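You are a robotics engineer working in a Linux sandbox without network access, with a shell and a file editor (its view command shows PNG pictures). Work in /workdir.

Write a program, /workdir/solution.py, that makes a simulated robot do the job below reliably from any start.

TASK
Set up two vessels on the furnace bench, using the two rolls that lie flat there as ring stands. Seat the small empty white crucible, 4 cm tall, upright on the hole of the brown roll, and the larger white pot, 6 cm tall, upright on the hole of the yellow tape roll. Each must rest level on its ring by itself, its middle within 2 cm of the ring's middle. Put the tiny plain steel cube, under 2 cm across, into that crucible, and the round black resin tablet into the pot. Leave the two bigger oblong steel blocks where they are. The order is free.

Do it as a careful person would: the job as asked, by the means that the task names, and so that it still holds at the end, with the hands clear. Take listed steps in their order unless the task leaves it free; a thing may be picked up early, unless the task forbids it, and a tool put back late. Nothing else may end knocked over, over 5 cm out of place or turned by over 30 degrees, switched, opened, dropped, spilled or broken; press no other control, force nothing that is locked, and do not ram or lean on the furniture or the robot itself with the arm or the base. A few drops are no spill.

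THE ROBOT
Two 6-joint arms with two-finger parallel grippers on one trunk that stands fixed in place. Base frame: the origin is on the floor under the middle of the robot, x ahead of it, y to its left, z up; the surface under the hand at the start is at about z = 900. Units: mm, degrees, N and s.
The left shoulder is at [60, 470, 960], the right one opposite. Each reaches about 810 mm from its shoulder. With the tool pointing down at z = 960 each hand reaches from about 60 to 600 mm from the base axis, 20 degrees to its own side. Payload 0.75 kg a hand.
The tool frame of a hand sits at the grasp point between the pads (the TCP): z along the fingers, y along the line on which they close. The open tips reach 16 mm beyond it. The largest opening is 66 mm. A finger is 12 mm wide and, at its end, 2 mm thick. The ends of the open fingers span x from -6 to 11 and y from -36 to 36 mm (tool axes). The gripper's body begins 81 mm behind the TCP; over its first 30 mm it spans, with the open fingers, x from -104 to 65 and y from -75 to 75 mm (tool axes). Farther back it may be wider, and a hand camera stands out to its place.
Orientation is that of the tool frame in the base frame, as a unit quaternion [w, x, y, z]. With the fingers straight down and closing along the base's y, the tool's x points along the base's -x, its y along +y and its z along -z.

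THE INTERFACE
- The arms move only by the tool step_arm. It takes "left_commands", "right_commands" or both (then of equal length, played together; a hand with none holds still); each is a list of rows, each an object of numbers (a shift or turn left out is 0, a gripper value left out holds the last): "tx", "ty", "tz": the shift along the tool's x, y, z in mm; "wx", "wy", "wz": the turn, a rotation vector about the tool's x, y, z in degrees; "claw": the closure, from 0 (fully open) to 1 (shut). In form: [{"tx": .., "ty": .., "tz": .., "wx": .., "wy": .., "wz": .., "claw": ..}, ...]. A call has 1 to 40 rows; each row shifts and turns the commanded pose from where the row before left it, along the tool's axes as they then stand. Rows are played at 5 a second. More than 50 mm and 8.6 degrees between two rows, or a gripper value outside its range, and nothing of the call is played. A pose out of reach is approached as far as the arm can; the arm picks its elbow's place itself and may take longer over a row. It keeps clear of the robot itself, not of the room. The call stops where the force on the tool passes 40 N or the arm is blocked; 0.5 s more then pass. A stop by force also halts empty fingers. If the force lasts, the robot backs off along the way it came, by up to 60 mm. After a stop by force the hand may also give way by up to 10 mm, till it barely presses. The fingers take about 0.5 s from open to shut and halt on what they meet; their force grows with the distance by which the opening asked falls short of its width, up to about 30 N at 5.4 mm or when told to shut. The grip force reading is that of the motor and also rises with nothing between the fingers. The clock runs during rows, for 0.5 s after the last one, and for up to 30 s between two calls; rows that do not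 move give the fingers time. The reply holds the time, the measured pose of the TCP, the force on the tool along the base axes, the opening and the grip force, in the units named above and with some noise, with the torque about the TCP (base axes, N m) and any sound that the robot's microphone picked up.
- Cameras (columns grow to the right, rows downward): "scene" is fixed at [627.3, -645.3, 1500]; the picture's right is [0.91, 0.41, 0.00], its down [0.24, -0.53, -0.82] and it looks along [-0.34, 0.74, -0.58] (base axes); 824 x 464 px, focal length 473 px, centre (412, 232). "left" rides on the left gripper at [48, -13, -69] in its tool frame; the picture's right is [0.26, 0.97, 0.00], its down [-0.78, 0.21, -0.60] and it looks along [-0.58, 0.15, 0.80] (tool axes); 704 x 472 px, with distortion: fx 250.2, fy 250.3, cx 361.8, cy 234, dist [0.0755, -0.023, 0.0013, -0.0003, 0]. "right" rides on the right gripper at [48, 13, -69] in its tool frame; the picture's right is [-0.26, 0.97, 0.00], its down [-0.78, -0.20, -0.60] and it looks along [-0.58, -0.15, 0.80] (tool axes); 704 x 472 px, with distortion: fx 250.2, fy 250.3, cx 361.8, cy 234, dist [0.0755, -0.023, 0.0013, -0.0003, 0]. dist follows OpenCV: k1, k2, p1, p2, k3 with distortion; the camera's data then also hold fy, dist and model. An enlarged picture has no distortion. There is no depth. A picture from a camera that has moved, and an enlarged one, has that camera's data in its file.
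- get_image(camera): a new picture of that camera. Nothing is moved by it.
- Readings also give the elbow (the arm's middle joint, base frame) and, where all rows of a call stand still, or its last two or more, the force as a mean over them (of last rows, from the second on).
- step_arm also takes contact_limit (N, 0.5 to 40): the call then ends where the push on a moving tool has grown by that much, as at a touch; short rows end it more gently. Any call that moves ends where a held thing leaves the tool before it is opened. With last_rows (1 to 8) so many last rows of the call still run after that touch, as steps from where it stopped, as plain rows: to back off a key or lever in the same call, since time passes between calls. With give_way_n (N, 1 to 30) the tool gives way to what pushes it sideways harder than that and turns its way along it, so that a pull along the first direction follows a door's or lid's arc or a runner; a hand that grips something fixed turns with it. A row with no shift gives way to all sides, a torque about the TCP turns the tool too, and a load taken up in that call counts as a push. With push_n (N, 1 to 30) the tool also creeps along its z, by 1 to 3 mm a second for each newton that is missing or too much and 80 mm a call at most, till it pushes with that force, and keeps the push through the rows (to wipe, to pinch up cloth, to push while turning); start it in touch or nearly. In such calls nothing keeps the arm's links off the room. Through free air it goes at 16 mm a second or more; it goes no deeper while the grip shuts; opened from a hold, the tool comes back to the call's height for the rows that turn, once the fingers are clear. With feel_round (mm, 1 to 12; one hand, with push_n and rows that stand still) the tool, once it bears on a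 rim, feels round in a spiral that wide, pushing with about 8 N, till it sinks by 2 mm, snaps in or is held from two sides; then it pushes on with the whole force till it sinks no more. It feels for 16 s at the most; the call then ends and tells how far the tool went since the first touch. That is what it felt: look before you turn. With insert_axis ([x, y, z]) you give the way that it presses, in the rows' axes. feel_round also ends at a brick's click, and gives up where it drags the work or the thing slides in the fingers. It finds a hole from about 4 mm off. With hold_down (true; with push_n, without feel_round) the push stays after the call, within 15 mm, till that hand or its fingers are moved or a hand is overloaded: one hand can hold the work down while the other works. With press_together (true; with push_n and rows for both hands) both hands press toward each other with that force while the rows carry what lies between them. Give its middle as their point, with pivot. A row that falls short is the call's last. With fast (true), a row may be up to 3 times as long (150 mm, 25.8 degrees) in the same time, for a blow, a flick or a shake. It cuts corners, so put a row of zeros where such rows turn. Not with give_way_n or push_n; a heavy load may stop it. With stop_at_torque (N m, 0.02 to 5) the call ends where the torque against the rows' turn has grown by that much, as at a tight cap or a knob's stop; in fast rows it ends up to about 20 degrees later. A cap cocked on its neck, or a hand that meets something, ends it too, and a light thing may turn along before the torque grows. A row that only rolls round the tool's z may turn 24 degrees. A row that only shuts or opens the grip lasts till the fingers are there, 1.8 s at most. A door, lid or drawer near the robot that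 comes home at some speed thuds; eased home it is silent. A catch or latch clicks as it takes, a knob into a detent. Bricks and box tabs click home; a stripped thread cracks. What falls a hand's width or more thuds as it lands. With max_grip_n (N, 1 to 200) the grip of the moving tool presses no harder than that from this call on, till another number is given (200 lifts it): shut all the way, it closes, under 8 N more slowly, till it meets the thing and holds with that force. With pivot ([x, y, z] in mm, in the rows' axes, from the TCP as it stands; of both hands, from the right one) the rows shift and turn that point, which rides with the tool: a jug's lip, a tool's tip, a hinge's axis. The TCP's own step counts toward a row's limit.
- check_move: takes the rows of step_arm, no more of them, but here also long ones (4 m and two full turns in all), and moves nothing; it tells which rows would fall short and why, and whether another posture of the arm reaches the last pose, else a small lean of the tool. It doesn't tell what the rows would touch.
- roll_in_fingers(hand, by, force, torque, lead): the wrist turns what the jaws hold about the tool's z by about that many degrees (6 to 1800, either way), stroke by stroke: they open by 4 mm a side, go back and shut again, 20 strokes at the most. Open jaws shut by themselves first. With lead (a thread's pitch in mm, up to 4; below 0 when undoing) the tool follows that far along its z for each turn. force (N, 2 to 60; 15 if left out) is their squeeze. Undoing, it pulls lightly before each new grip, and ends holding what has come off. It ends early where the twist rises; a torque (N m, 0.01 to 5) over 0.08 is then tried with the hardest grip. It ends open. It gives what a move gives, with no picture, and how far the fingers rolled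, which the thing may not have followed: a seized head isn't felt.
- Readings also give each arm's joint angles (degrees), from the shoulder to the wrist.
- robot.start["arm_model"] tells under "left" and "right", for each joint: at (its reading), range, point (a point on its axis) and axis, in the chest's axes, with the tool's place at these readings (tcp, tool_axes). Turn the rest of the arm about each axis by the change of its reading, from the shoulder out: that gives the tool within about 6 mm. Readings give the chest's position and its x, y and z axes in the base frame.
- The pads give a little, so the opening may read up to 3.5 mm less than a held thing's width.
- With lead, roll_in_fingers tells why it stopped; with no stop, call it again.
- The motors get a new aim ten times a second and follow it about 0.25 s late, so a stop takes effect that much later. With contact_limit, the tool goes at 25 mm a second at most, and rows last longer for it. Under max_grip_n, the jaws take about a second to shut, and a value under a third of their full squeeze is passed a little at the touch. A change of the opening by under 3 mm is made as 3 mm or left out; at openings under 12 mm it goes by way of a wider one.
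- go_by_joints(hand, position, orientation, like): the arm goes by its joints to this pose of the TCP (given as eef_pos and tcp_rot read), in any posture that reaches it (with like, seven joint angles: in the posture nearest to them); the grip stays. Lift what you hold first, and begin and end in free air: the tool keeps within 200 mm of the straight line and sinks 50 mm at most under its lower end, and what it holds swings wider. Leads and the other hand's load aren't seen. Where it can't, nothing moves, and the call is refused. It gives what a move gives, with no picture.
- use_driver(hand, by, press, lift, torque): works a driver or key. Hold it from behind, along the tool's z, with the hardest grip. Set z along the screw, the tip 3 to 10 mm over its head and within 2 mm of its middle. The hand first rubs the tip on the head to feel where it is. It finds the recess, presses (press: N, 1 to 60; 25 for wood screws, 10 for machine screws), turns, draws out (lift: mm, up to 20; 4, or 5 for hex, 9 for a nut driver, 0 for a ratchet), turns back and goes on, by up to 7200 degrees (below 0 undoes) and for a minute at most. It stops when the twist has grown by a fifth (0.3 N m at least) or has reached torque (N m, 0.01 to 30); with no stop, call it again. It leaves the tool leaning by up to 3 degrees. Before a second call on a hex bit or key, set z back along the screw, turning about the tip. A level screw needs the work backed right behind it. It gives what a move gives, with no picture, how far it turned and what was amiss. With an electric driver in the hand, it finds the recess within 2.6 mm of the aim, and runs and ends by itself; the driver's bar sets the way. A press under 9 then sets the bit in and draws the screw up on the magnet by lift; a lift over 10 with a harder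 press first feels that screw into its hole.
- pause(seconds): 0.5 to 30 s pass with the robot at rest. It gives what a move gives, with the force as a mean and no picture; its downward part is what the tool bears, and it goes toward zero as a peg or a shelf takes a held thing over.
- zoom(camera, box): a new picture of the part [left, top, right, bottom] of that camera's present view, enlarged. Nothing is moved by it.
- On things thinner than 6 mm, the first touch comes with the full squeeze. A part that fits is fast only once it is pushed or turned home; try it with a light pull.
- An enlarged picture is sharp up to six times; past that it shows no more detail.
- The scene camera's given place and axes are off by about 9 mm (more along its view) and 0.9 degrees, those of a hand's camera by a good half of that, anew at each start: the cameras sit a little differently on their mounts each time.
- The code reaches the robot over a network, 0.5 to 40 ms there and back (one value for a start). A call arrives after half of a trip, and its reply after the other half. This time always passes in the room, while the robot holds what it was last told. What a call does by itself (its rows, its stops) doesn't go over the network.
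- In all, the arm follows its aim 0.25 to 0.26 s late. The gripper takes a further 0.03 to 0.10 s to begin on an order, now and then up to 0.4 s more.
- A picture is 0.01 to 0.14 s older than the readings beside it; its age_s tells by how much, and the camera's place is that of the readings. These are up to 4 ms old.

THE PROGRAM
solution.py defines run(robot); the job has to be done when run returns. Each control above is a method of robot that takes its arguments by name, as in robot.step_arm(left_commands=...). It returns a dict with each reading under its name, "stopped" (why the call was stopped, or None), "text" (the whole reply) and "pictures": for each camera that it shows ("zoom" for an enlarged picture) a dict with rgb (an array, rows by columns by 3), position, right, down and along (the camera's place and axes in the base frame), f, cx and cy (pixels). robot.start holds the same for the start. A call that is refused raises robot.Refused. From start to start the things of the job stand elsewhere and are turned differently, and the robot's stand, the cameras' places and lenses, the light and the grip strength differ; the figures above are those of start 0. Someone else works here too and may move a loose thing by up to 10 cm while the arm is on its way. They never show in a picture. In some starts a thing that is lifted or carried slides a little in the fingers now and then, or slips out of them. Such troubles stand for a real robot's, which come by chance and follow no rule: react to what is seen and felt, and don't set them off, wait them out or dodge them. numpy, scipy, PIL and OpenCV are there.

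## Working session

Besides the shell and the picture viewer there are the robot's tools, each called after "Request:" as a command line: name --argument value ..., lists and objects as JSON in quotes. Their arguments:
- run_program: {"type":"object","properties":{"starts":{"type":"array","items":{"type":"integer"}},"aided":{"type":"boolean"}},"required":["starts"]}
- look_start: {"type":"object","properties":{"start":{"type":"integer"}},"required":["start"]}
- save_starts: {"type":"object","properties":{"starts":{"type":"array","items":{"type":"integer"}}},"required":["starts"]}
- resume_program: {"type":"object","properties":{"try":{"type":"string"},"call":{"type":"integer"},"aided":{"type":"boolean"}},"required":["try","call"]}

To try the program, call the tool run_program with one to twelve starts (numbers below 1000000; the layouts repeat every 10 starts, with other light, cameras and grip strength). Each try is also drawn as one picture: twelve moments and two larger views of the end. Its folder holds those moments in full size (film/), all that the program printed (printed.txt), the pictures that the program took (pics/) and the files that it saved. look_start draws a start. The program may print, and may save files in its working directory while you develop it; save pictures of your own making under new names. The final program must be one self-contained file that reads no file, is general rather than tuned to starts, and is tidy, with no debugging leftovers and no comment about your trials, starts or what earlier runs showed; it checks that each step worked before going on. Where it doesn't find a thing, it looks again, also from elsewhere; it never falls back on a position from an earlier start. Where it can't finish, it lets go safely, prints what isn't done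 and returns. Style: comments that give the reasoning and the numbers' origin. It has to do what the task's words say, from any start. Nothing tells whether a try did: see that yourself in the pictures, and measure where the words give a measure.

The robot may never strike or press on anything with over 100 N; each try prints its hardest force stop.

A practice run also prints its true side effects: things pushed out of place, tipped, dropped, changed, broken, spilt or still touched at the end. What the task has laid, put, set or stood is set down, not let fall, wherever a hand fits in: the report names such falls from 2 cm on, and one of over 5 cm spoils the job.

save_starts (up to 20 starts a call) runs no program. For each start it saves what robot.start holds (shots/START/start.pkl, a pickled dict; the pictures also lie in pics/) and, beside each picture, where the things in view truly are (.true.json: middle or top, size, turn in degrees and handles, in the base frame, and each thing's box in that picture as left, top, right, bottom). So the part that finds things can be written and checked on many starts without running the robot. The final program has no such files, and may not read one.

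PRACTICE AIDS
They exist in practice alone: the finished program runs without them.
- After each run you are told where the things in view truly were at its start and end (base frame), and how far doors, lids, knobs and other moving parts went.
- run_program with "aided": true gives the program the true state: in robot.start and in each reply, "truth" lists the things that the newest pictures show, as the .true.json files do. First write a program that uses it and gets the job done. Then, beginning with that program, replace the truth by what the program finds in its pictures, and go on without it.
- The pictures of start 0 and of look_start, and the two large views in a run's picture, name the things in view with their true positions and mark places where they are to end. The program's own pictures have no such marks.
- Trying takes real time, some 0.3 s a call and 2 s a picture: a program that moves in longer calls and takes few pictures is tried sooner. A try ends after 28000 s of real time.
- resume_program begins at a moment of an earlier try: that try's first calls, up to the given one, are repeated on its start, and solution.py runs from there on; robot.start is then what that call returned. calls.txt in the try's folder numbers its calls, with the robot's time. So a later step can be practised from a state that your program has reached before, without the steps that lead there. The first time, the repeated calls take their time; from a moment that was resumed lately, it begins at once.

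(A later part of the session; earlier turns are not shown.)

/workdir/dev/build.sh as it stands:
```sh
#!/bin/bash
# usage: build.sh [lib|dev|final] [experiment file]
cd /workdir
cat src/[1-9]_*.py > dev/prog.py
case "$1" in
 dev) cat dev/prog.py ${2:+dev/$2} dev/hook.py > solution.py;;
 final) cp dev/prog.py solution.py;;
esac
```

```bash
cd /workdir; sed -n 298,326p src/3_sight.py; cat src/4_motion.py
```

```text
                pull[used] += change @ (weight * misfit) / step
            posterior = np.linalg.solve(np.eye(len(free)) + prior @ information, prior)
            pull += information @ (state - self.state)[free]
            state[free] = self.state[free] + posterior @ pull
        covariance[np.ix_(free, free)] = (posterior + posterior.T) / 2
        return state, covariance

    def align(self, view, outlines):
        """A start for the fit: try a grid along the three ways the outlines are least sure in."""
        values, vectors = np.linalg.eigh(self.covariance)
        ways = (vectors * np.sqrt(np.maximum(values, 0))).T
        outlines = [copy.copy(outline) for outline in outlines]
        for outline in outlines:
            every = 1 + len(outline) * len(outlines) // 300
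            outline.points, outline.steps = outline.points[::every], outline.steps[::every]

        def pixels(states):
            return np.concatenate([view.pixels(apply(T, outline.points)) for outline, T in
                                   zip(outlines, self.relatives(view, outlines, states))], -2)

        normals = np.concatenate([outline.project(view, T)[1] for outline, T in
                                  zip(outlines, self.relatives(view, outlines, self.state))])
        flow = ((pixels(self.state + ways / 100) - pixels(self.state)) * normals).sum(-1) * 100
        mix, spreads = np.linalg.svd(flow / np.sqrt(len(normals)), full_matrices=False)[:2]
        # Out to three standard deviations, in steps of about one and a half pixels.
        counts = np.minimum(np.round(2 * spreads[:3]), [16, 14, 7]).astype(int)
        trials = grid(*(np.arange(-n, n + 1) * 3 / max(n, 1) for n in counts))
        states = self.state + trials @ mix[:, :3].T @ ways
        scores = view.agreement(pixels(states), normals).mean(-1) - 0.004 * norm(trials) ** 2


# ---------------------------------------------------------------------------------------------
# Choosing poses and ways.
# ---------------------------------------------------------------------------------------------

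# The joints' ranges, less a reserve. With a straighter elbow, friction alone reads as the 40 N
# that stop a move; with a straighter wrist, its two rolls swing about.
LOWEST = np.array([-170, -95, 30, -110, 15, -165])
HIGHEST = np.array([170, 65, 165, 110, 122, 165])

# Surface points of the arm, each part with the margin that it keeps beyond an obstacle's own.
TIP_SKIN, ROOT_SKIN, LINK_SKIN = FINGER_TIP.skin(2.5), FINGER_ROOT.skin(10), LINK.skin(30)
HAND_SKINS = [part.skin(14) for part in (HAND_CAMERA, *HAND_PARTS)]
AMPLE = 20.0  # more room than this is worth nothing
TRAVEL_ROOM = 10.0  # a moving tool strays from its line by up to this much


class Planner:
    """What an arm would meet with a given opening, and with a thing `held` at a pose in the tool.

    The `partner` is the thing that the fingers are meant to come close to. The other arm only
    counts if it is among the `bystanders`: it is moved away before the work begins.
    """

    def __init__(self, world, arm, opening, busy=None, held=None, partner=None, bystanders=()):
        self.arm, self.errors, self.start = arm, world.state[arm.slot], world.tool(arm)
        self.loaded = held is not None
        # A thing never sits in the hand quite as planned, so the reserves may then be drawn on.
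        self.slack = 1.0 if arm.load else 0.0
        self.parts = [(0, LINK_SKIN, 10), (1, LINK_SKIN, 10)]
        self.parts += [(2, skin, 5) for skin in HAND_SKINS]
        for frame in finger_frames(opening):
            self.parts += [(2, apply(frame, TIP_SKIN), 0), (2, apply(frame, ROOT_SKIN), 2)]
        if self.loaded:
            self.parts.append((2, apply(held, busy.shape.skin(6)), 0))
        room = inv(world.pose(world.furniture))
        bench, plate, *tall = world.furniture.solids + world.fittings
        self.obstacles = [(bench, room, 2), (plate, room, 1.5)] + [(box, room, 3.5) for box in tall]
        for thing in world.placed():
            if thing is partner or thing is not busy:
                margin = 1 if thing is partner else world.berth
                self.obstacles.append((thing.shape, inv(world.pose(thing)), margin))
        if not busy and not partner:  # a vessel that has slipped away may stand on a roll
            self.obstacles += [(roll.shape, inv(raised(world.pose(roll), lost.height)), WIDE_BERTH)
                               for roll in world.placed() if roll.name.endswith("roll")
                               for lost in world.things.values()
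                               if lost.shape.wall and lost.handled and lost.missing]
        for other in bystanders:
            self.obstacles += [(box, inv(T), 30) for box, T in world.arm_solids(other)[1]]

    def joints(self, poses):
        return self.arm.joints_for(poses, self.errors)

    def strain(self, poses):
        """The cost of the postures; infinite beyond the joints' ranges."""
        q = self.joints(poses)
        _, _, elbow, roll, wrist, spin = q.T
        cost = (0.002 * np.maximum(65 - elbow, 0) ** 3 + 5 * (roll / 60) ** 2 + 6 * (spin / 90) ** 2
                + 0.8 * np.maximum(np.abs(wrist - 72) - 38, 0))
        excess = np.maximum(LOWEST - q, q - HIGHEST).max(-1)
        return np.where(excess < 3 * self.slack, cost + 30 * np.maximum(excess, 0), np.inf)

    def gaps(self, poses):
        """For each obstacle and each pose, the gap beyond the margins."""
        gaps = np.full((len(self.obstacles), len(poses)), AMPLE)
        frames = (*self.arm.links(self.arm.inverse(poses))[:2], poses)
        for gap, (solid, T, margin) in zip(gaps, self.obstacles):
            local = [T @ frame for frame in frames]
            for link, cloud, own in self.parts:
                middle = cloud.mean(0, keepdims=True)
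                rough = solid.distance(apply(local[link], middle))[:, 0]
                near = rough - norm(cloud - middle).max() - margin - own < gap
                if near.any():
                    exact = solid.distance(apply(local[link][near], cloud)).min(1)
                    gap[near] = np.minimum(gap[near], exact - margin - own)
        return gaps

    def in_between(self, point, eyes):
        """How many obstacles are at the sight lines from some eyes to a point."""
        return sum(solid.hides(apply(T, point[None])[0], apply(T, eyes), grow)
                   for solid, T, _ in self.obstacles for grow in (0, 8))

    def room(self, poses):
        return self.gaps(poses).min(0)

    def cost(self, *stages):
        """The cost of passing through several stacks of poses: strain and lack of room."""
        cost = np.max([self.strain(poses) for poses in stages], 0)
        gaps = np.full((len(self.obstacles), len(cost)), AMPLE)
        for poses in stages:
            alive = np.isfinite(cost) & (gaps >= -self.slack).all(0)
            if alive.any():
                gaps[:, alive] = np.minimum(gaps[:, alive], self.gaps(poses[alive]))
        tightness = 100 / (1.5 + np.maximum(gaps, -1)) - 100 / (1.5 + AMPLE)
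        return np.where((gaps >= -self.slack).all(0), cost + tightness.sum(0), np.inf)

    def waypoints(self, goal, needed):
        """The start and the goal, then poses above and behind these and the way between them."""
        ends = np.array([self.start, goal])
        # The shortest turn of the hand may cross the end of a joint's range; the joints' own way
        # never does. It tilts the hand, though, which is undone for a load.
        between = self.arm.forward(np.linspace(*self.arm.inverse(ends), 5)[1:-1])
        if self.loaded:
            tilts = np.degrees(np.cross(between[:, :3, :3] @ self.start[2, :3], UP))
            between = nudge(between, np.c_[0 * tilts, tilts])
        offsets = shift(grid([0, -70, -150], [0], [0, 30, 70, 130]))
        poses = [backed(ends, 50)]
        for T in (*ends, nudge(self.start, difference(goal, self.start) / 2)):
            outward = place(T) - self.arm.shoulder
            neutral = np.degrees(np.arctan2(outward[1], outward[0])) - azimuth_of(T)
            poses += [offsets[1:] @ T, offsets[::3] @ nudge(T, [0, 0, 0, 0, 0, neutral])]
        poses = np.concatenate(poses + [offsets[::2] @ T for T in between])
        poses = poses[np.isfinite(self.strain(poses))]
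        return np.concatenate([ends, poses[self.room(poses) > needed]])

    def passable(self, A, B, needed):
        poses = np.concatenate([[A], line(A, B, 12)])
        q = self.joints(poses)
        ends = q[[0, -1]]
        if ((q < np.minimum(LOWEST, ends.min(0) - 1))
                | (q > np.maximum(HIGHEST, ends.max(0) + 1))).any():
            return False
        if np.abs(np.diff(q, axis=0)).max() > 25:
            return False
        # Near an end that has little room itself, the way need only open up gradually.
        room = self.room(poses)
        ramps = [room[end] - 0.5 + norm(place(poses) - place(poses[end])) * needed / 100
                 for end in (0, -1)]
        return (room >= np.minimum(np.min(ramps, 0), needed)).all()

    def route(self, goal, needed):
        """The corners of the shortest way with the needed room; none if there is no such way.

        Testing a leg is slow, so only those of the best way so far are tested.
        """
        nodes = self.waypoints(goal, needed)
        steps = difference(nodes[:, None], nodes[None])
        lengths = norm(steps[..., :3]) + norm(steps[..., 3:]) + 40
        if self.loaded:  # a load is carried low and well back from the bench's edge
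            inward, _, height = apply(self.obstacles[0][1], place(nodes)).T
            risk = height + 4 * np.maximum(70 - inward, 0)
            lengths *= 1 + (risk[:, None] + risk) / 200
        np.fill_diagonal(lengths, 0)
        clear = set()
        while True:
            distances, before = dijkstra(lengths, indices=0, return_predecessors=True)
            if not np.isfinite(distances[1]):
                return []
            way = [1]
            while way[0] != 0:
                way.insert(0, before[way[0]])
            for a, b in zip(way, way[1:]):
                if (a, b) not in clear and not self.passable(nodes[a], nodes[b], needed):
                    lengths[a, b] = 0
                    break
                clear.add((a, b))
            else:
                return nodes[way]


# ---------------------------------------------------------------------------------------------
# Moving and looking.
# ---------------------------------------------------------------------------------------------

BRISK, CAREFUL, GENTLE = 30, 18, 5  # mm in a row, at five rows a second


class Driver:
    """The robot's calls; each reply goes into the world."""

    def __init__(self, robot):
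        self.robot, self.world = robot, World(robot.start)
        self.arms, self.things = self.world.arms, self.world.things

    def play(self, arm, rows, **options):
        try:
            reply = self.robot.step_arm(**{arm.name + "_commands": rows}, **options)
        except self.robot.Refused as refusal:
            raise Mishap(f"a move was refused: {refusal}")
        before = arm.forward(arm.joints)
        for each in self.arms.values():
            each.read(reply)
        step = difference(arm.forward(arm.joints), before)
        self.world.arm_moved(arm, norm(step[:3]) + 3 * norm(step[3:]))
        if reply["stopped"]:
            arm.command = arm.joints + arm.droop
            raise Mishap(f"the {arm.name} arm stopped: {reply['stopped']}")

    def send(self, arm, commands):
        """Play joint commands. A last row stands still, so the next picture is taken at rest."""
        commands = np.array([arm.command, *commands, commands[-1]])
        T = arm.forward(commands)
        steps = difference(inv(T[:-1]) @ T[1:], np.eye(4))
        rows = [dict(zip(("tx", "ty", "tz", "wx", "wy", "wz"), step)) for step in steps.tolist()]
        for first in range(0, len(rows), 40):
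            self.play(arm, rows[first:first + 40])
            arm.command = commands[min(first + 40, len(rows))]

    def relax(self, arm):
        """Stop pressing: friction alone keeps the joints where they are."""
        self.send(arm, np.linspace(arm.command, arm.joints + arm.droop, 3)[1:])

    def follow(self, arm, poses, touching=False):
        """Move the tool through true poses, leading each joint by its friction."""
        path = arm.joints_for(poses, self.world.state[arm.slot])
        side = np.clip((arm.command - arm.joints - arm.droop) / arm.friction, -1, 1)
        commands = [arm.command]
        for before, q in zip([arm.joints, *path], path):
            # A wish to turn by 0.06 degrees takes the lead right across to that side.
            side = np.clip(side + (q - before) / 0.03, -1, 1)
            aim = q + arm.droop + side * arm.friction
            step = difference(arm.forward(aim), arm.forward(commands[-1]))
            count = int(max(norm(step[:3]) / 45, norm(step[3:]) / 8)) + 1  # the rows' limits
            commands += list(np.linspace(commands[-1], aim, count + 1)[1:])
        self.send(arm, commands[1:])
        if not touching:
            # After a long move the miss is mostly a new droop; after a short one, half is chance.
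            missed = np.clip(path[-1] - arm.joints, -1.5, 1.5) * (np.abs(side) == 1)
            far = min(norm(place(arm.forward(commands[-1]) - arm.forward(commands[0]))) / 100, 1)
            arm.droop += (0.45 + 0.35 * far) * missed
            arm.friction = np.clip(arm.friction + 0.15 * (1 - far) * side * missed,
                                   0.5 * FRICTION, 1.6 * FRICTION)

    def miss(self, arm, T):
        """How far the tool is from a pose, counting a degree as half a millimetre."""
        step = difference(T, self.world.tool(arm))
        return max(norm(step[:3]), norm(step[3:]) / 2)

    def go(self, arm, T, pace, within=np.inf, touching=False):
        """Go straight to a pose, and correct what the readings then show beyond `within`."""
        for _ in range(4):
            self.follow(arm, line(self.world.tool(arm), T, pace), touching)
            if self.miss(arm, T) < within:
                break

    def held(self, arm):
        """The pose of an arm's load in its tool frame."""
        return inv(self.world.tool(arm)) @ self.world.pose(arm.load) if arm.load else None

    def planner(self, arm, partner=None):
        others = [other for other in self.arms.values() if other is not arm]
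        return Planner(self.world, arm, arm.opening, arm.load, self.held(arm), partner, others)

    def travel(self, arm, goal):
        """Go round all obstacles to a pose; if it has to be through a narrow place, slowly."""
        for room, pace in ((TRAVEL_ROOM, CAREFUL if arm.load else BRISK), (3, GENTLE)):
            corners = self.planner(arm).route(goal, room)
            legs = [line(A, B, pace) for A, B in zip(corners, corners[1:])]
            if legs:
                return self.follow(arm, np.concatenate(legs))
        raise Mishap(f"there is no clear way for the {arm.name} hand")

    def open_to(self, arm, opening, **options):
        self.play(arm, [{"claw": float(np.clip(1 - opening / MAX_OPENING, 0, 1))}, {}], **options)

    def picture(self, camera, around=None, span=None):
        """A new view; or one of `span` mm around a point, which is None if it is out of sight."""
        if around is None:
            view = View(camera, self.robot.get_image(camera=camera)["pictures"][camera])
        else:
            whole = View(camera, self.robot.start["pictures"][camera])
            point = apply(inv(self.world.camera(whole)), around[None])
            if not whole.shows(point)[0]:
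                return None
            half = whole.size * np.clip(span * whole.scale(point) / whole.size[1], 1 / 12, 1 / 2)
            middle = np.clip(whole.pixels(point)[0], half, whole.size - half)
            box = [int(edge) for edge in (*(middle - half), *(middle + half))]
            view = View(camera, self.robot.zoom(camera=camera, box=box)["pictures"]["zoom"])
        if camera in self.arms:  # the joints creep a little even at rest
            arm = self.arms[camera]
            arm.joints = arm.inverse(view.given @ inv(arm.mount))
        return view

    def study(self, view, near=None):
        """Take in a view and search it for what is missing. Returns the things that it shows."""
        if view is None:
            return []
        shown = self.world.absorb(view)
        for thing in self.things.values():
            if thing.vessel and thing.vessel.missing:
                continue  # seen in a vessel that is not known, it would seem to lie on the bench
            vote = 0
            if (thing.missing or thing.inside) and thing.vessel in shown:
                vote = self.world.look_inside(view, thing)
                thing.votes += vote
            if thing.inside:
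                thing.base = None
            elif thing.missing and vote <= 0 and self.world.find(view, thing, near):
                shown.append(thing)
        return shown
```

```bash
cd /workdir; sed -n 1,300p src/5_job.py
```

```text
# ---------------------------------------------------------------------------------------------
# Ways to take a thing and places to leave it.
# ---------------------------------------------------------------------------------------------

# For each thing: how far below its top the fingertips go, and the best tilt of the tool.
# The vessels are held above their centres of mass. The pot's rim is only 2 mm narrower than the
# open hand, so it is taken aslant and lower down. The contents are held near their tops, so that
# they reach down into the vessels, which the fingers can enter by about 10 mm only.
GRIPS = {"cube": ((6, 8), 0), "tablet": ((6,), 0), "crucible": ((10,), 20), "pot": ((28, 34), 40)}
PINCH_DEPTH = 10  # where the open hand has no room, a vessel is pinched by its wall, this far down
AZIMUTHS, TILTS = np.arange(0, 360, 15), np.arange(-60, 71, 5)
SKEWS = np.array([0, -12, 12, -24, 24])  # a box that is met askew turns between the fingers
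GRIP_FORCE = 15   # N; some fifteen times the weight of a filled vessel
STANDOFF = 45     # the hand stops and looks this far from a thing

Transfer = collections.namedtuple("Transfer", "cost thing goal arm grip skew width opening")
IMPOSSIBLE = Transfer(np.inf, *[None] * 7)


def above(poses, height):
    """Raised, and from 10 mm on drawn back, so that an arm at full stretch can still follow."""
    return shift(height * UP - 0.4 * max(height - 10, 0) * poses[..., :3, 2] * [1, 1, 0]) @ poses


def grips(thing):
    """Kinds of grip: a tool pose in the thing's frame, the turns about the thing's axis by which
    it may be varied, the width between the fingers, and a cost."""
    depths, best_tilt = GRIPS[thing.name]
    shape = thing.shape
    height = min(solids[0].heights[-1] for solids in thing.variants)  # whichever side is up
    for tilt in TILTS:
        tool = heading(0, tilt) @ shift(-TIP)
        for rank, depth in enumerate(depths):
            # Slanting fingers reach a little past the widest place, so that their pads lie on it.
            T = shift([4 * np.sin(np.radians(tilt)), 0, height - depth]) @ tool
            cost = 0.2 * abs(tilt - best_tilt) + 4 * rank
            if isinstance(shape, Box):
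                for quarter in range(4):
                    width = 2 * shape.half[1 - quarter % 2]
                    yield about("z", 90 * quarter) @ T, SKEWS, width, cost
            else:
                width = 2 * np.interp(height - depth, shape.heights, shape.radii)
                yield T, AZIMUTHS, width, cost
        if shape.wall and abs(tilt) <= 40:
            # A slanting finger crosses the wall on a chord; its middle is put on the radius.
            ahead = 0.6 * PINCH_DEPTH * np.tan(np.radians(tilt))
            for side in (-1, 1):
                at = [ahead, side * (shape.radii[-1] - shape.wall), height - PINCH_DEPTH]
                yield shift(at) @ tool, AZIMUTHS, shape.wall + 1, 40 + 0.3 * abs(tilt)
    if isinstance(shape, Round) and not shape.wall:  # a tablet on its edge is taken by its faces
        for side in (-90, 90):
            tool = about("x", side) @ heading(0, 90) @ shift(-TIP)
            yield shift([-shape.radii[0] / 3, 0, height / 2]) @ tool, AZIMUTHS, height, 0


class Stand:
    """A goal: the thing stands upright on a free spot, or at a height over a partner's foot."""

    over, within = staticmethod(above), 2.0

    def __init__(self, world, partner=None, height=0, spot=None):
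        self.world, self.partner, self.height, self.spot = world, partner, height, spot

    def __str__(self):
        return f"the {self.partner.name}" if self.partner else "a free spot"

    def point(self):
        foot = place(self.world.pose(self.partner)) if self.partner else self.spot
        return foot + self.height * UP

    def opening(self, width):
        return min(width + 16, MAX_OPENING)

    def ends(self, thing, helds, width):
        """For each way to hold the thing: tool poses for letting go, and their own costs."""
        T = inv(helds)[:, None]
        return shift(self.point()) @ about("z", AZIMUTHS - azimuth_of(T)) @ T, 0


class Fill(Stand):
    """A goal: the thing is let go as deep in a vessel as the fingers can reach."""

    over, within = staticmethod(raised), 1.2

    def __init__(self, world, vessel):
        super().__init__(world, vessel)

    def opening(self, width):
        return width + 2.5

    def ends(self, thing, helds, width):
        # The part of the fingers that is 8 mm behind their tips is kept on the vessel's axis.
        tilts, heights = np.arange(-20, 41, 10), self.partner.height + np.arange(-14, 12, 0.5)
        poses = shift(np.outer(heights, UP)) @ (heading(0, tilts) @ shift(8 * UP - TIP))[:, None]
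        skin = np.concatenate(apply(np.array(finger_frames(self.opening(width))), TIP_SKIN))
        fits = self.partner.shape.distance(apply(poses, skin)).min(-1) > 2.5
        poses = about("z", AZIMUTHS)[:, None] @ poses[np.arange(len(tilts)), fits.argmax(1)]
        poses = poses.reshape(1, -1, 4, 4)
        things = poses @ helds[:, None]
        fall = apply(things, thing.shape.middle[None])[..., 0, 2] - thing.height / 2 - FLOOR
        return shift(self.point()) @ poses, 8 * fall + 0.3 * lean(things)


def end_costs(world, arm, thing, helds, width, goal):
    """For each way to hold a thing, the costs of the tool poses for letting it go at a goal."""
    poses, own = goal.ends(thing, helds, width)
    flat = poses.reshape(-1, 4, 4)
    planner = Planner(world, arm, goal.opening(width), thing, partner=goal.partner)
    cost = planner.cost(flat, backed(flat, 20), backed(flat, STANDOFF))
    cost += Planner(world, arm, width, thing).cost(goal.over(flat, 35)) / 4
    return own + cost.reshape(poses.shape[:2])


def plan(world, thing, goal):
    """The cheapest way for one hand to take a thing to a goal."""
    kinds, best = list(grips(thing)), IMPOSSIBLE
    for arm, width in itertools.product(world.arms.values(), {kind[2] for kind in kinds}):
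        tools, skews, _, own = map(np.array, zip(*(kind for kind in kinds if kind[2] == width)))
        poses = (world.pose(thing) @ about("z", skews) @ tools[:, None]).reshape(-1, 4, 4)
        own = own[:, None] + np.abs(skews) * isinstance(thing.shape, Box)
        # A grip that has come to nothing twice gives way to others.
        tries = sum((norm(difference(poses, T)) < 20).reshape(own.shape) for T in arm.tried)
        own += 40 * np.maximum(tries - 1, 0)
        lift = Planner(world, arm, width, thing).cost(above(poses, 25)) / 4
        stages = [backed(poses, distance) for distance in (0, 8, 16, 28, STANDOFF)]
        # The fingers come 12 mm clear of the thing on each side; where it is tight, 6 mm.
        for opening in {min(width + spare, MAX_OPENING) for spare in (24, 12)}:
            costs = lift + Planner(world, arm, opening, partner=thing).cost(*stages)
            costs = own + costs.reshape(own.shape)
            usable = np.flatnonzero(costs.min(1) < best.cost)
            if len(usable):
                totals = costs[usable].min(1) + end_costs(
                    world, arm, thing, inv(tools[usable]), width, goal).min(1)
                k = usable[totals.argmin()]
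                if totals.min() < best.cost:
                    best = Transfer(totals.min(), thing, goal, arm, tools[k],
                                    skews[k, costs[k].argmin()], width, opening)
    return best


def plan_from(world, moved, point, thing, goal):
    """The same, supposing that something stood upright at another point."""
    base = moved.base
    moved.base = nudge(shift(point), -world.state[moved.slot])
    transfer = plan(world, thing, goal)
    moved.base = base
    return transfer


def free_spots(world, thing):
    """Goals on the open bench, well back from its edge, beginning where both arms reach best."""
    spots, free = world.ground(thing, thing.shape.radius + 20)
    spots = spots[free & (GROUND[:, 0] > 55)]
    goals = []
    while len(spots) and len(goals) < 8:
        reach = np.max([norm(spots - arm.shoulder) for arm in world.arms.values()], 0)
        spot = spots[reach.argmin()]
        goals.append(Stand(world, spot=spot))
        spots = spots[norm(spots - spot) > 55]
    return goals


def seat(world, vessel, roll):
    return Stand(world, roll, roll.height - SINKS.get((vessel.name, roll.name), 0))


def next_transfer(world, thing, goal, vessel, detours):
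    """The first move toward a goal: the direct one, or one that brings the vessel to a better
    place first. Of the detours, the given ones compete with the direct move; a free spot is
    taken only if nothing else will do."""
    best = plan(world, thing, goal)
    for detour in detours + free_spots(world, vessel):
        if best.arm and not detour.partner:
            break
        then = plan_from(world, vessel, detour.point(), thing, goal).cost + 25
        if then < best.cost:
            first = plan(world, vessel, detour)
            best = first._replace(cost=then) if first.arm else best
    return best


# ---------------------------------------------------------------------------------------------
# The job.
# ---------------------------------------------------------------------------------------------

PAIRS = (("cube", "crucible", "brown roll"), ("tablet", "pot", "yellow roll"))
CENTRED, LEVEL = 8.0, 4.0  # mm and degrees; a vessel that sits worse is seated again
PRESS = 9.0  # mm beyond the touch; the soft joints make some 5 N of that
DRAW = 3.0   # mm toward the shoulder meanwhile, since the wrist gives outward under the press
SLID = np.array([5, 0.5, 5, 2, 12, 2])  # how a thing may have moved between the pads


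class Job(Driver):

    def __init__(self, robot):
        super().__init__(robot)
        self.pairs = [[self.things[name] for name in names] for names in PAIRS]
        self.eyes = []                      # the places from which it has searched
        self.moves = collections.Counter()  # how often a thing was brought to another
        self.put_on = {}                    # what each thing was set down on, since it was lifted
        self.rethought = False              # the last approach showed another side of a box up

    # Finding things.

    def survey(self):
        """Find the furniture, then the things, beginning with the pictures that are there."""
        views = [View(camera, self.robot.start["pictures"][camera])
                 for camera in ("scene", "left", "right")]
        for _ in range(3):
            if self.world.find_furniture(views[0]):
                break
            for arm in self.arms.values():  # the hands may be in the way; behind them is free air
                self.go(arm, shift([-40, 0, 0]) @ self.world.tool(arm), BRISK)
            views = [self.picture(view.camera) for view in views]
        else:
            raise Mishap("the bench is not to be seen")
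        self.study(views[0])
        front = place(self.world.pose(self.world.furniture))[0]
        for y in (-330, 0, 330):
            self.study(self.picture("scene", np.array([front + 150, y, BENCH_Z]), 170))
        for view in views[1:]:
            self.study(view)

    def look_at(self, point):
        """Look at a point with a hand's camera: steeply, past all else, and from a new place."""
        azimuth, tilt, distance = grid(AZIMUTHS, np.arange(-45, 46, 15), [85, 150]).T
        poses = shift(point) @ heading(azimuth, tilt) @ shift(np.outer(-distance, UP))
        options = []
        for arm in self.arms.values():
            planner, eyes = Planner(self.world, arm, arm.opening), place(poses @ arm.mount)
            slant = np.degrees(np.arccos((eyes - point)[:, 2] / norm(eyes - point)))
            cost = planner.cost(poses) + slant + distance / 3 + 60 * planner.in_between(point, eyes)
            for earlier in self.eyes[-6:]:
                cost += np.maximum(80 - norm(eyes - earlier), 0) / 2
            options.append((cost.min(), arm, poses[cost.argmin()]))
        cost, arm, T = min(options, key=lambda option: option[0])
        if np.isfinite(cost):
            self.eyes.append(place(T @ arm.mount))
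            self.take_over(arm)
            self.visit(arm, T)
            self.study(self.picture(arm.name))

    def hunt(self, thing, looks=12, enough=0.0):
        """Look for a missing thing, while the odds of the best place left are over `enough`."""
        if thing.missing and thing.last_seen is not None:
            self.study(self.picture("scene", thing.last_seen, 150))
        for _ in range(3):
            if thing.missing and thing.votes >= 0 and thing.vessel and not thing.vessel.missing:
                self.look_at(place(self.world.pose(thing.vessel)) + 22 * UP)
        for _ in range(looks):
            if not thing.missing:
                break
            point, odds = self.world.likeliest(thing)
            if odds <= enough:
                break
            self.look_at(point + 10 * UP)
        return not thing.missing

    def watch(self, arm, thing=None):
        """Look with the hand's camera: its load must be there, and so must the given thing."""
        self.check_load(arm)
        view, here = self.picture(arm.name), place(self.world.tool(arm))
        shown = self.study(view, here)
        if arm.load and arm.load.doubted:
            self.world.loosen(arm.load.slot, SLID)
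            self.world.absorb(view)
        if thing and thing not in shown:
            self.study(self.picture("scene", here, 150))
            if thing.missing:
                raise Mishap(f"the {thing.name} is not where it was")
        return view

    # Losing things.

    def lose(self, thing, point, votes=0):
        """Forget where a thing is. It may have fallen into its vessel, if that is near."""
        thing.base, thing.holder, thing.last_seen = None, None, point
        thing.searched, thing.votes = 0, votes
        for content, vessel, _ in self.pairs:
            if thing is vessel and content.inside:
                self.lose(content, point)
            elif thing is content:
                # A slip is noticed up to 60 mm of the way late.
                at = point if vessel.base is None else place(self.world.pose(vessel))
                content.vessel = vessel if norm((at - point)[:2]) < 70 else None

    def check_load(self, arm):
        thing = arm.load
        if thing and arm.opening < 0.6 * arm.gripped:
            self.lose(thing, place(self.world.pose(thing)))
            arm.load = None
            raise Mishap(f"the {thing.name} has slipped out of the fingers")

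    def back_off(self, arm):
        """After a mishap, take the hand away from what it is close to, by the roomiest way."""
        planner, T = self.planner(arm), self.world.tool(arm)
        if planner.room(T[None])[0] < TRAVEL_ROOM:
            ways = [line(T, end, 5) for end in (backed(T, STANDOFF), above(T, 30))]
```

```bash
cd /workdir; sed -n 301,570p src/5_job.py; cat dev/hook.py; ls runs
```

```text
            self.follow(arm, max(ways, key=lambda way: planner.room(way).mean()))

    # Handling things.

    def visit(self, arm, T):
        """Travel to a pose that the job can also do without."""
        try:
            self.travel(arm, T)
        except Mishap as mishap:
            self.recover(arm, mishap)

    def park(self, arm):
        T = shift([220, arm.shoulder[1], BENCH_Z + 220]) @ heading(0, 0)
        if self.miss(arm, T) > 30:
            self.visit(arm, T)

    def take_over(self, arm):
        """Get all arms but the given one out of the way."""
        for other in self.arms.values():
            if other is not arm:
                self.park(other)

    def close_in(self, arm, aim, within, thing):
        """Go to a pose that depends on what is seen, until a picture shows the tool there."""
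        for _ in range(3):
            before = aim()
            self.go(arm, before, GENTLE, within)
            self.watch(arm, thing)
            if norm(place(aim()) - place(before)) > 10:
                raise Mishap("a thing has moved")
            if self.miss(arm, aim()) < 1.2 * within:
                break

    def pick(self, transfer):
        """Take a thing and lift it."""
        arm, thing, world = transfer.arm, transfer.thing, self.world

        def aim(distance=0):
            return backed(world.pose(thing) @ about("z", transfer.skew) @ transfer.grip, distance)

        arm.tried.append(aim())
        self.take_over(arm)
        self.open_to(arm, transfer.opening)
        planned, solids = aim(STANDOFF), thing.solids
        self.travel(arm, planned)
        view = self.watch(arm, thing)
        # Only from near by can a cube's three sides be told apart. One change of mind will do.
        if len(thing.variants) > 1 and not self.rethought:
            world.find(view, thing, place(world.pose(thing)), 10)
        self.rethought = thing.solids is not solids
        if self.rethought or norm(difference(aim(STANDOFF), planned)) > 12:
            raise Mishap(f"from near by, the {thing.name} lies otherwise than was thought")
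        self.close_in(arm, lambda: aim(25), 2.0, thing)
        if self.planner(arm, thing).room(np.array([aim(12), aim()])).min() < -2:
            raise Mishap(f"something is in the way to the {thing.name}")
        self.close_in(arm, aim, 1.5, thing)
        # The fingers centre the thing and turn it square; along their pads it stays where it is.
        held = inv(transfer.grip)
        held[[0, 2], 3] += place(inv(world.tool(arm)) @ aim())[[0, 2]]
        self.open_to(arm, 0, max_grip_n=GRIP_FORCE)
        if not max(transfer.width - 5, 0.7) < arm.opening < transfer.width + 4:  # the pads give
            closed = arm.opening
            self.open_to(arm, transfer.opening)
            raise Mishap(f"the fingers closed to {closed:.0f} mm, not on the {thing.name}")
        world.put(thing, held, IN_HAND, arm)
        arm.load, arm.gripped, thing.handled = thing, arm.opening, True
        self.put_on[thing] = None
        self.go(arm, above(world.tool(arm), 25), GENTLE)
        self.watch(arm)

    def deliver(self, arm, width, goal):
        """Bring an arm's load to a goal, let it go there and draw back."""
        thing, world = arm.load, self.world

        def aim(height=0):
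            return goal.over(goal.ends(thing, self.held(arm)[None], width)[0][0, k], height)

        costs = end_costs(world, arm, thing, self.held(arm)[None], width, goal)[0]
        if not np.isfinite(costs.min()):
            raise Mishap(f"this hand cannot bring the {thing.name} to {goal}")
        k = costs.argmin()
        # The way ends with the load 18 mm above the partner's top.
        lowest = apply(aim() @ self.held(arm), thing.shape.rings)[..., 2].min()
        top = place(world.pose(goal.partner))[2] + goal.partner.height if goal.partner else lowest
        rise = 18 + max(top - lowest, 0)
        planned = aim(rise)
        self.travel(arm, planned)
        self.watch(arm, goal.partner)
        if norm(difference(aim(rise), planned)) > 12:
            raise Mishap("a thing has moved")
        self.close_in(arm, lambda: aim(rise - 10), 2.0, goal.partner)
        self.close_in(arm, lambda: aim(6), goal.within, goal.partner)
        if isinstance(goal, Fill):
            self.go(arm, aim(), GENTLE / 2)
            self.check_load(arm)
            self.let_go(arm, arm.opening + 3.5)
            self.lose(thing, goal.point(), votes=1)
            # Shut fingers come out without dragging the vessel along; they also prove it empty.
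            self.open_to(arm, 0.5 * width)
        else:
            self.press_home(arm, aim())
            T = shift(goal.point()) @ about("z", azimuth_of(world.pose(thing)))
            self.let_go(arm, goal.opening(width))
            world.put(thing, T, [3, 3, 2, 4, 4, 0])
            self.put_on[thing] = goal.partner
        self.go(arm, backed(world.tool(arm), STANDOFF), GENTLE)
        if goal.partner:  # a touch may have shifted it
            world.loosen(goal.partner.slot, [2, 2, 0, 0, 0, 0])
        self.watch(arm)

    def press_home(self, arm, T):
        """Set a load down firmly where the tool is at T.

        A crucible that is let go 1 mm above its seat pivots on one side of the hole and ends
        3 degrees askew. Pressed down, it draws the roll under its middle instead.
        """
        outward = (place(T) - arm.shoulder) * [1, 1, 0]
        pressed = shift(-PRESS * UP - DRAW * outward / norm(outward)) @ T
        way = [line(A, B, GENTLE / 2) for A, B in ((self.world.tool(arm), T), (T, pressed))]
        self.follow(arm, np.concatenate(way), touching=True)
        self.check_load(arm)
        if place(self.world.tool(arm))[2] < place(pressed)[2] + 1.5:
            raise Mishap(f"nothing bears the {arm.load.name}")
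        self.relax(arm)

    def let_go(self, arm, opening):
        self.open_to(arm, opening)
        arm.load = None

    def carry_out(self, transfer):
        """Make a transfer. What cannot be brought to its goal is set down on a free spot."""
        arm, thing, goal = transfer.arm, transfer.thing, transfer.goal
        print(f"{arm.name} hand: the {thing.name} to {goal}")
        origin = Stand(self.world, spot=place(self.world.pose(thing)))
        try:
            self.pick(transfer)
        except Mishap as mishap:
            self.recover(arm, mishap)
        for goal in 3 * [goal] + [origin] + free_spots(self.world, thing):
            if arm.load and not (goal.partner and goal.partner.missing):
                try:
                    self.deliver(arm, transfer.width, goal)
                except Mishap as mishap:
                    self.recover(arm, mishap)
        self.set_down(arm)

    def set_down(self, arm):
        """The last resort for a load: lower it onto whatever is below, and let go there."""
        if arm.load:
            thing, T = arm.load, self.world.tool(arm)
            way = line(T, raised(T, BENCH_Z - place(T)[2]), 2)
            clear = np.cumprod(self.planner(arm).room(way) > -3, dtype=bool)
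            with contextlib.suppress(Mishap):  # a stop on the way down is a touch
                self.follow(arm, np.concatenate([[T], way[clear]]), touching=True)
            point = place(self.world.pose(thing))
            self.let_go(arm, arm.opening + 16)
            self.lose(thing, point)
            with contextlib.suppress(Mishap):
                self.back_off(arm)

    def recover(self, arm, mishap):
        print(mishap)
        for step in (self.watch, self.back_off):
            try:
                step(arm)
            except Mishap as further:
                print(further)

    # The whole.

    def seated(self, vessel, roll):
        """A vessel that merely fell onto its roll does not count."""
        if vessel.missing or roll.missing or self.put_on.get(vessel) is not roll:
            return False
        T = self.world.pose(vessel)
        offset = place(T) - seat(self.world, vessel, roll).point()
        # Each new try has its own risks, so a little less is asked after the first.
        level = LEVEL + np.clip(self.moves[vessel, roll] - 1, 0, 2)
        return norm(offset[:2]) < CENTRED and abs(offset[2]) < 6 and lean(T) < level

    def next_step(self, content, vessel, roll, fill):
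        """The thing to move next for one vessel, its goal, and the detours worth weighing.

        A vessel is best filled on the bench, where a touch does no harm, and seated last.
        """
        if not (self.hunt(vessel) and self.hunt(roll)):
            return None
        goals = [] if self.seated(vessel, roll) else [seat(self.world, vessel, roll)]
        # What has most likely gone into its vessel, though unconfirmed, is not sought for long.
        looks = 2 if content.vessel and content.votes >= 0 else 12
        fill = fill and lean(self.world.pose(vessel)) < 10
        if fill and self.hunt(content, looks) and not content.inside:
            return content, Fill(self.world, vessel), goals
        return (vessel, goals[0], []) if goals else None

    def work_on(self, content, vessel, roll):
        """Fill and seat one vessel. If no way is seen to fill it, it is seated all the same."""
        doubts = 0
        for _ in range(12):
            for thing in self.things.values():  # what could be in the way must be known
                if not any(thing in pair for pair in self.pairs):
                    self.hunt(thing, looks=2, enough=0.5)
            step = self.next_step(content, vessel, roll, fill=doubts < 2)
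            if not step or doubts == 3:
                break
            thing, goal, detours = step
            if thing.missing or goal.partner.missing:
                continue
            self.world.berth = GRAZING if doubts == 1 else WIDE_BERTH
            transfer = next_transfer(self.world, thing, goal, vessel, detours)
            if transfer.arm:
                self.moves[transfer.thing, transfer.goal.partner] += 1
                self.carry_out(transfer)
                doubts = 0
            else:
                print(f"no way is seen to bring the {thing.name} to {goal}; looking closer")
                doubts += 1
                for point in (place(self.world.pose(thing)), goal.point()):
                    self.look_at(point + 20 * UP)
            self.world.berth = WIDE_BERTH

    def inspect(self):
        """With the hands clear, look at both vessels again. Returns what is not done."""
        for _, vessel, _ in self.pairs:
            self.take_over(None)
            if vessel.base is not None:
                # The views past the fingers are too flat to show a lean well; this one counts more.
                self.world.loosen(vessel.slot, [1, 1, 1, 2, 2, 0])
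                point = place(self.world.pose(vessel)) + vessel.height / 2 * UP
                if vessel not in self.study(self.picture("scene", point, 90)):
                    self.look_at(point)
        self.take_over(None)
        return self.undone()

    def undone(self):
        return ([f"the {content.name} was not seen in the {vessel.name}"
                 for content, vessel, _ in self.pairs if not content.inside]
                + [f"the {vessel.name} does not sit level on the {roll.name}"
                   for _, vessel, roll in self.pairs if not self.seated(vessel, roll)])

    def work(self):
        self.survey()
        for _ in range(3):
            for pair in self.pairs:
                self.safely(self.work_on, *pair)
            if not self.inspect():
                break

    def safely(self, part, *arguments):
        """Do a part of the job; whatever ends it early, the hands are left empty."""
        try:
            part(*arguments)
        except Exception as error:
            print(f"broken off: {error}")
            for arm in self.arms.values():
                self.set_down(arm)


def run(robot):
    job = Job(robot)
    job.safely(job.work)
    undone = job.undone()
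    print("Not done: " + "; ".join(undone) if undone else "Both vessels are seated and filled.")


# ================= development hook =================
import pickle as _pickle, time as _time, traceback as _tb, sys as _sys
_sys.path.insert(0,'/workdir/dev')
import util as _U
_run=run
class _Spy:
    def __init__(s,robot): s._r=robot; s.start=robot.start; s.Refused=robot.Refused; s.log=[('start',{},robot.start)]; s.truth={}; s.note(robot.start)
    def note(s,r):
        for t in r.get('truth',[]) or []: s.truth[t['name']]=t
    def __getattr__(s,name):
        f=getattr(s._r,name)
        def g(**kw):
            r=f(**kw); s.note(r); c=dict(r)
            if c.get('pictures'): c['pictures']={k:dict(p,rgb=cv2.imencode('.png',p['rgb'],[cv2.IMWRITE_PNG_COMPRESSION,1])[1]) for k,p in c['pictures'].items()}
            s.log.append((name,kw,c)); return r
        return g
def run(robot):
    spy=_Spy(robot); F=open('trace.txt','w'); me=_sys.modules.get(__name__) or type('M',(),globals())
    M=type('M',(),{k:staticmethod(v) if callable(v) else v for k,v in globals().items() if k in('apply','place')})
    tr=lambda *a:print(' '.join(' '.join(map(str,(len(spy.log)-1,)+a)).replace('[ ','[').replace(' ]',']').split(' ')).replace('   ',' ').replace('  ',' '),file=F,flush=True)
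    study,follow,open_to,update=Driver.study,Driver.follow,Driver.open_to,World.update; last={}; snaps=[]
    def upd(s,view,bodies):
        o=update(s,view,bodies); last['o']=o; return o
    def st(s,view,near=None):
        if view is None: return []
        w=s.world; arm=w.arms.get(view.camera); T0=w.tool(arm) if arm else None
        pre=_U.snapshot(w); r=study(s,view,near); out=[]; snaps.append((len(spy.log)-1,view.camera,pre,_U.snapshot(w),[b.name for b in r]))
        for o in last['o']:
            if o.body is not w.furniture: out.append('%s %.2f/%d%s'%(o.body.name[:6],o.support,len(o),'?' if o.body.doubted else ''))
        tr('LOOK',view.camera,int(view.focal[0]),'; '.join(out),'| new',[b.name for b in r if b not in [o.body for o in last['o'] if confirmed(o)]],'| dtool',difference(w.tool(arm),T0).round(1) if arm else '')
        for t in spy.log[-1][2].get('truth',[]) or []:
            for n in _U.NAMES.get(t['name'],[]):
                b=w.things[n]
                if n in('cube','tablet','pot','crucible') and (b.holder or (b.base is not None and b in r and arm and norm(place(w.pose(b))-place(w.tool(arm)))<90)):
                    tr('    true',n,t['centre'],'tilt',t['tilt'],'z',t['foot_top_z'],*(('est',apply(w.pose(b),(b.height/2*UP)[None])[0].round(1),'lean %.1f'%lean(w.pose(b))) if b.base is not None else ()))
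        for n in('cube','tablet'):
            b=w.things[n]
            if b.base is None and b.vessel in r and (w.look_inside(view,b) or not b.votes): tr('    INSIDE',n,w.look_inside(view,b),'votes',b.votes)
        if arm and arm.load: tr('    held',difference(inv(w.tool(arm))@w.pose(arm.load),arm.load.base).round(1))
        if view.rgb is not None: _U.overlay(M,w,view,view.rgb,1).save('o%03d_%s.jpg'%(len(spy.log)-1,view.camera),quality=88)
        return r
    def fo(s,arm,poses,*a,**k):
        try: follow(s,arm,poses,*a,**k)
        finally:
            r=spy.log[-1][2]; T=poses[-1]
            tr('MOVE',arm.name,len(poses),'to',place(T).round(1),'az %.0f t %.0f'%(azimuth_of(T),180-lean(T)),'miss',difference(s.world.tool(arm),T).round(1),'q',arm.joints[2:].round(0),'F %.0f'%norm(np.array(r[arm.name+'_wrist_force'])),r['stopped'] or '')
    def op(s,arm,opening,**k):
        try: open_to(s,arm,opening,**k)
        finally: tr('CLAW',arm.name,round(float(opening),1),'->',arm.opening,spy.log[-1][2][arm.name+'_gripper_force'])
    vi=View.__init__
    def v_(s,c,p): vi(s,c,p); s.rgb=p['rgb']
    View.__init__=v_; Driver.study,Driver.follow,Driver.open_to,World.update=st,fo,op,upd
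    np.set_printoptions(suppress=True,linewidth=250); t0=_time.time(); c0=_time.process_time()
    import builtins; pr=builtins.print
    globals()['print']=lambda *a,**k:(pr(*[str(x)[:75] for x in a] if 'file' not in k else a,**k),None if 'file' in k else tr('##',*a),tr(_tb.format_exc()) if 'file' not in k and 'broken off' in str(a[0]) else None)
    try: _run(spy)
    except Exception: pr(_tb.format_exc()[-900:]); tr(_tb.format_exc())
    finally:
        View.__init__=vi; Driver.study,Driver.follow,Driver.open_to,World.update=study,follow,open_to,update
        _pickle.dump(spy.log,open('log.pkl','wb')); _pickle.dump(snaps,open('snaps.pkl','wb')); pr('calls',len(spy.log),'real %.0f cpu %.0f'%(_time.time()-t0,_time.process_time()-c0))
002_start1
003_start3
003_start4
004_start4
005_start6
005_start7
006_start6
006_start7
007_start7
008_start7
009_start7
010_start7
010_start8
011_start8
012_start8
013_start0
013_start1
013_start2
013_start3
013_start4
013_start5
013_start6
013_start8
013_start9
014_start0
014_start1
014_start3
014_start8
015_start20
015_start22
015_start23
015_start25
015_start27
015_start28
016_start20
016_start23
016_start25
016_start27
017_start30
017_start31
017_start32
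017_start34
018_start33
018_start35
018_start36
018_start37
018_start38
018_start39
019_start40
019_start41
019_start43
019_start44
019_start45
019_start49
```

```bash
cd /workdir; dev/build.sh dev; grep -c x_slip solution.py; tail -n 5 solution.py | cut -c1-150; cp -r src src_bak6
```

```text
0
    try: _run(spy)
    except Exception: pr(_tb.format_exc()[-900:]); tr(_tb.format_exc())
    finally:
        View.__init__=vi; Driver.study,Driver.follow,Driver.open_to,World.update=study,follow,open_to,update
        _pickle.dump(spy.log,open('log.pkl','wb')); _pickle.dump(snaps,open('snaps.pkl','wb')); pr('calls',len(spy.log),'real %.0f cpu %.0f'%(_time.ti
```

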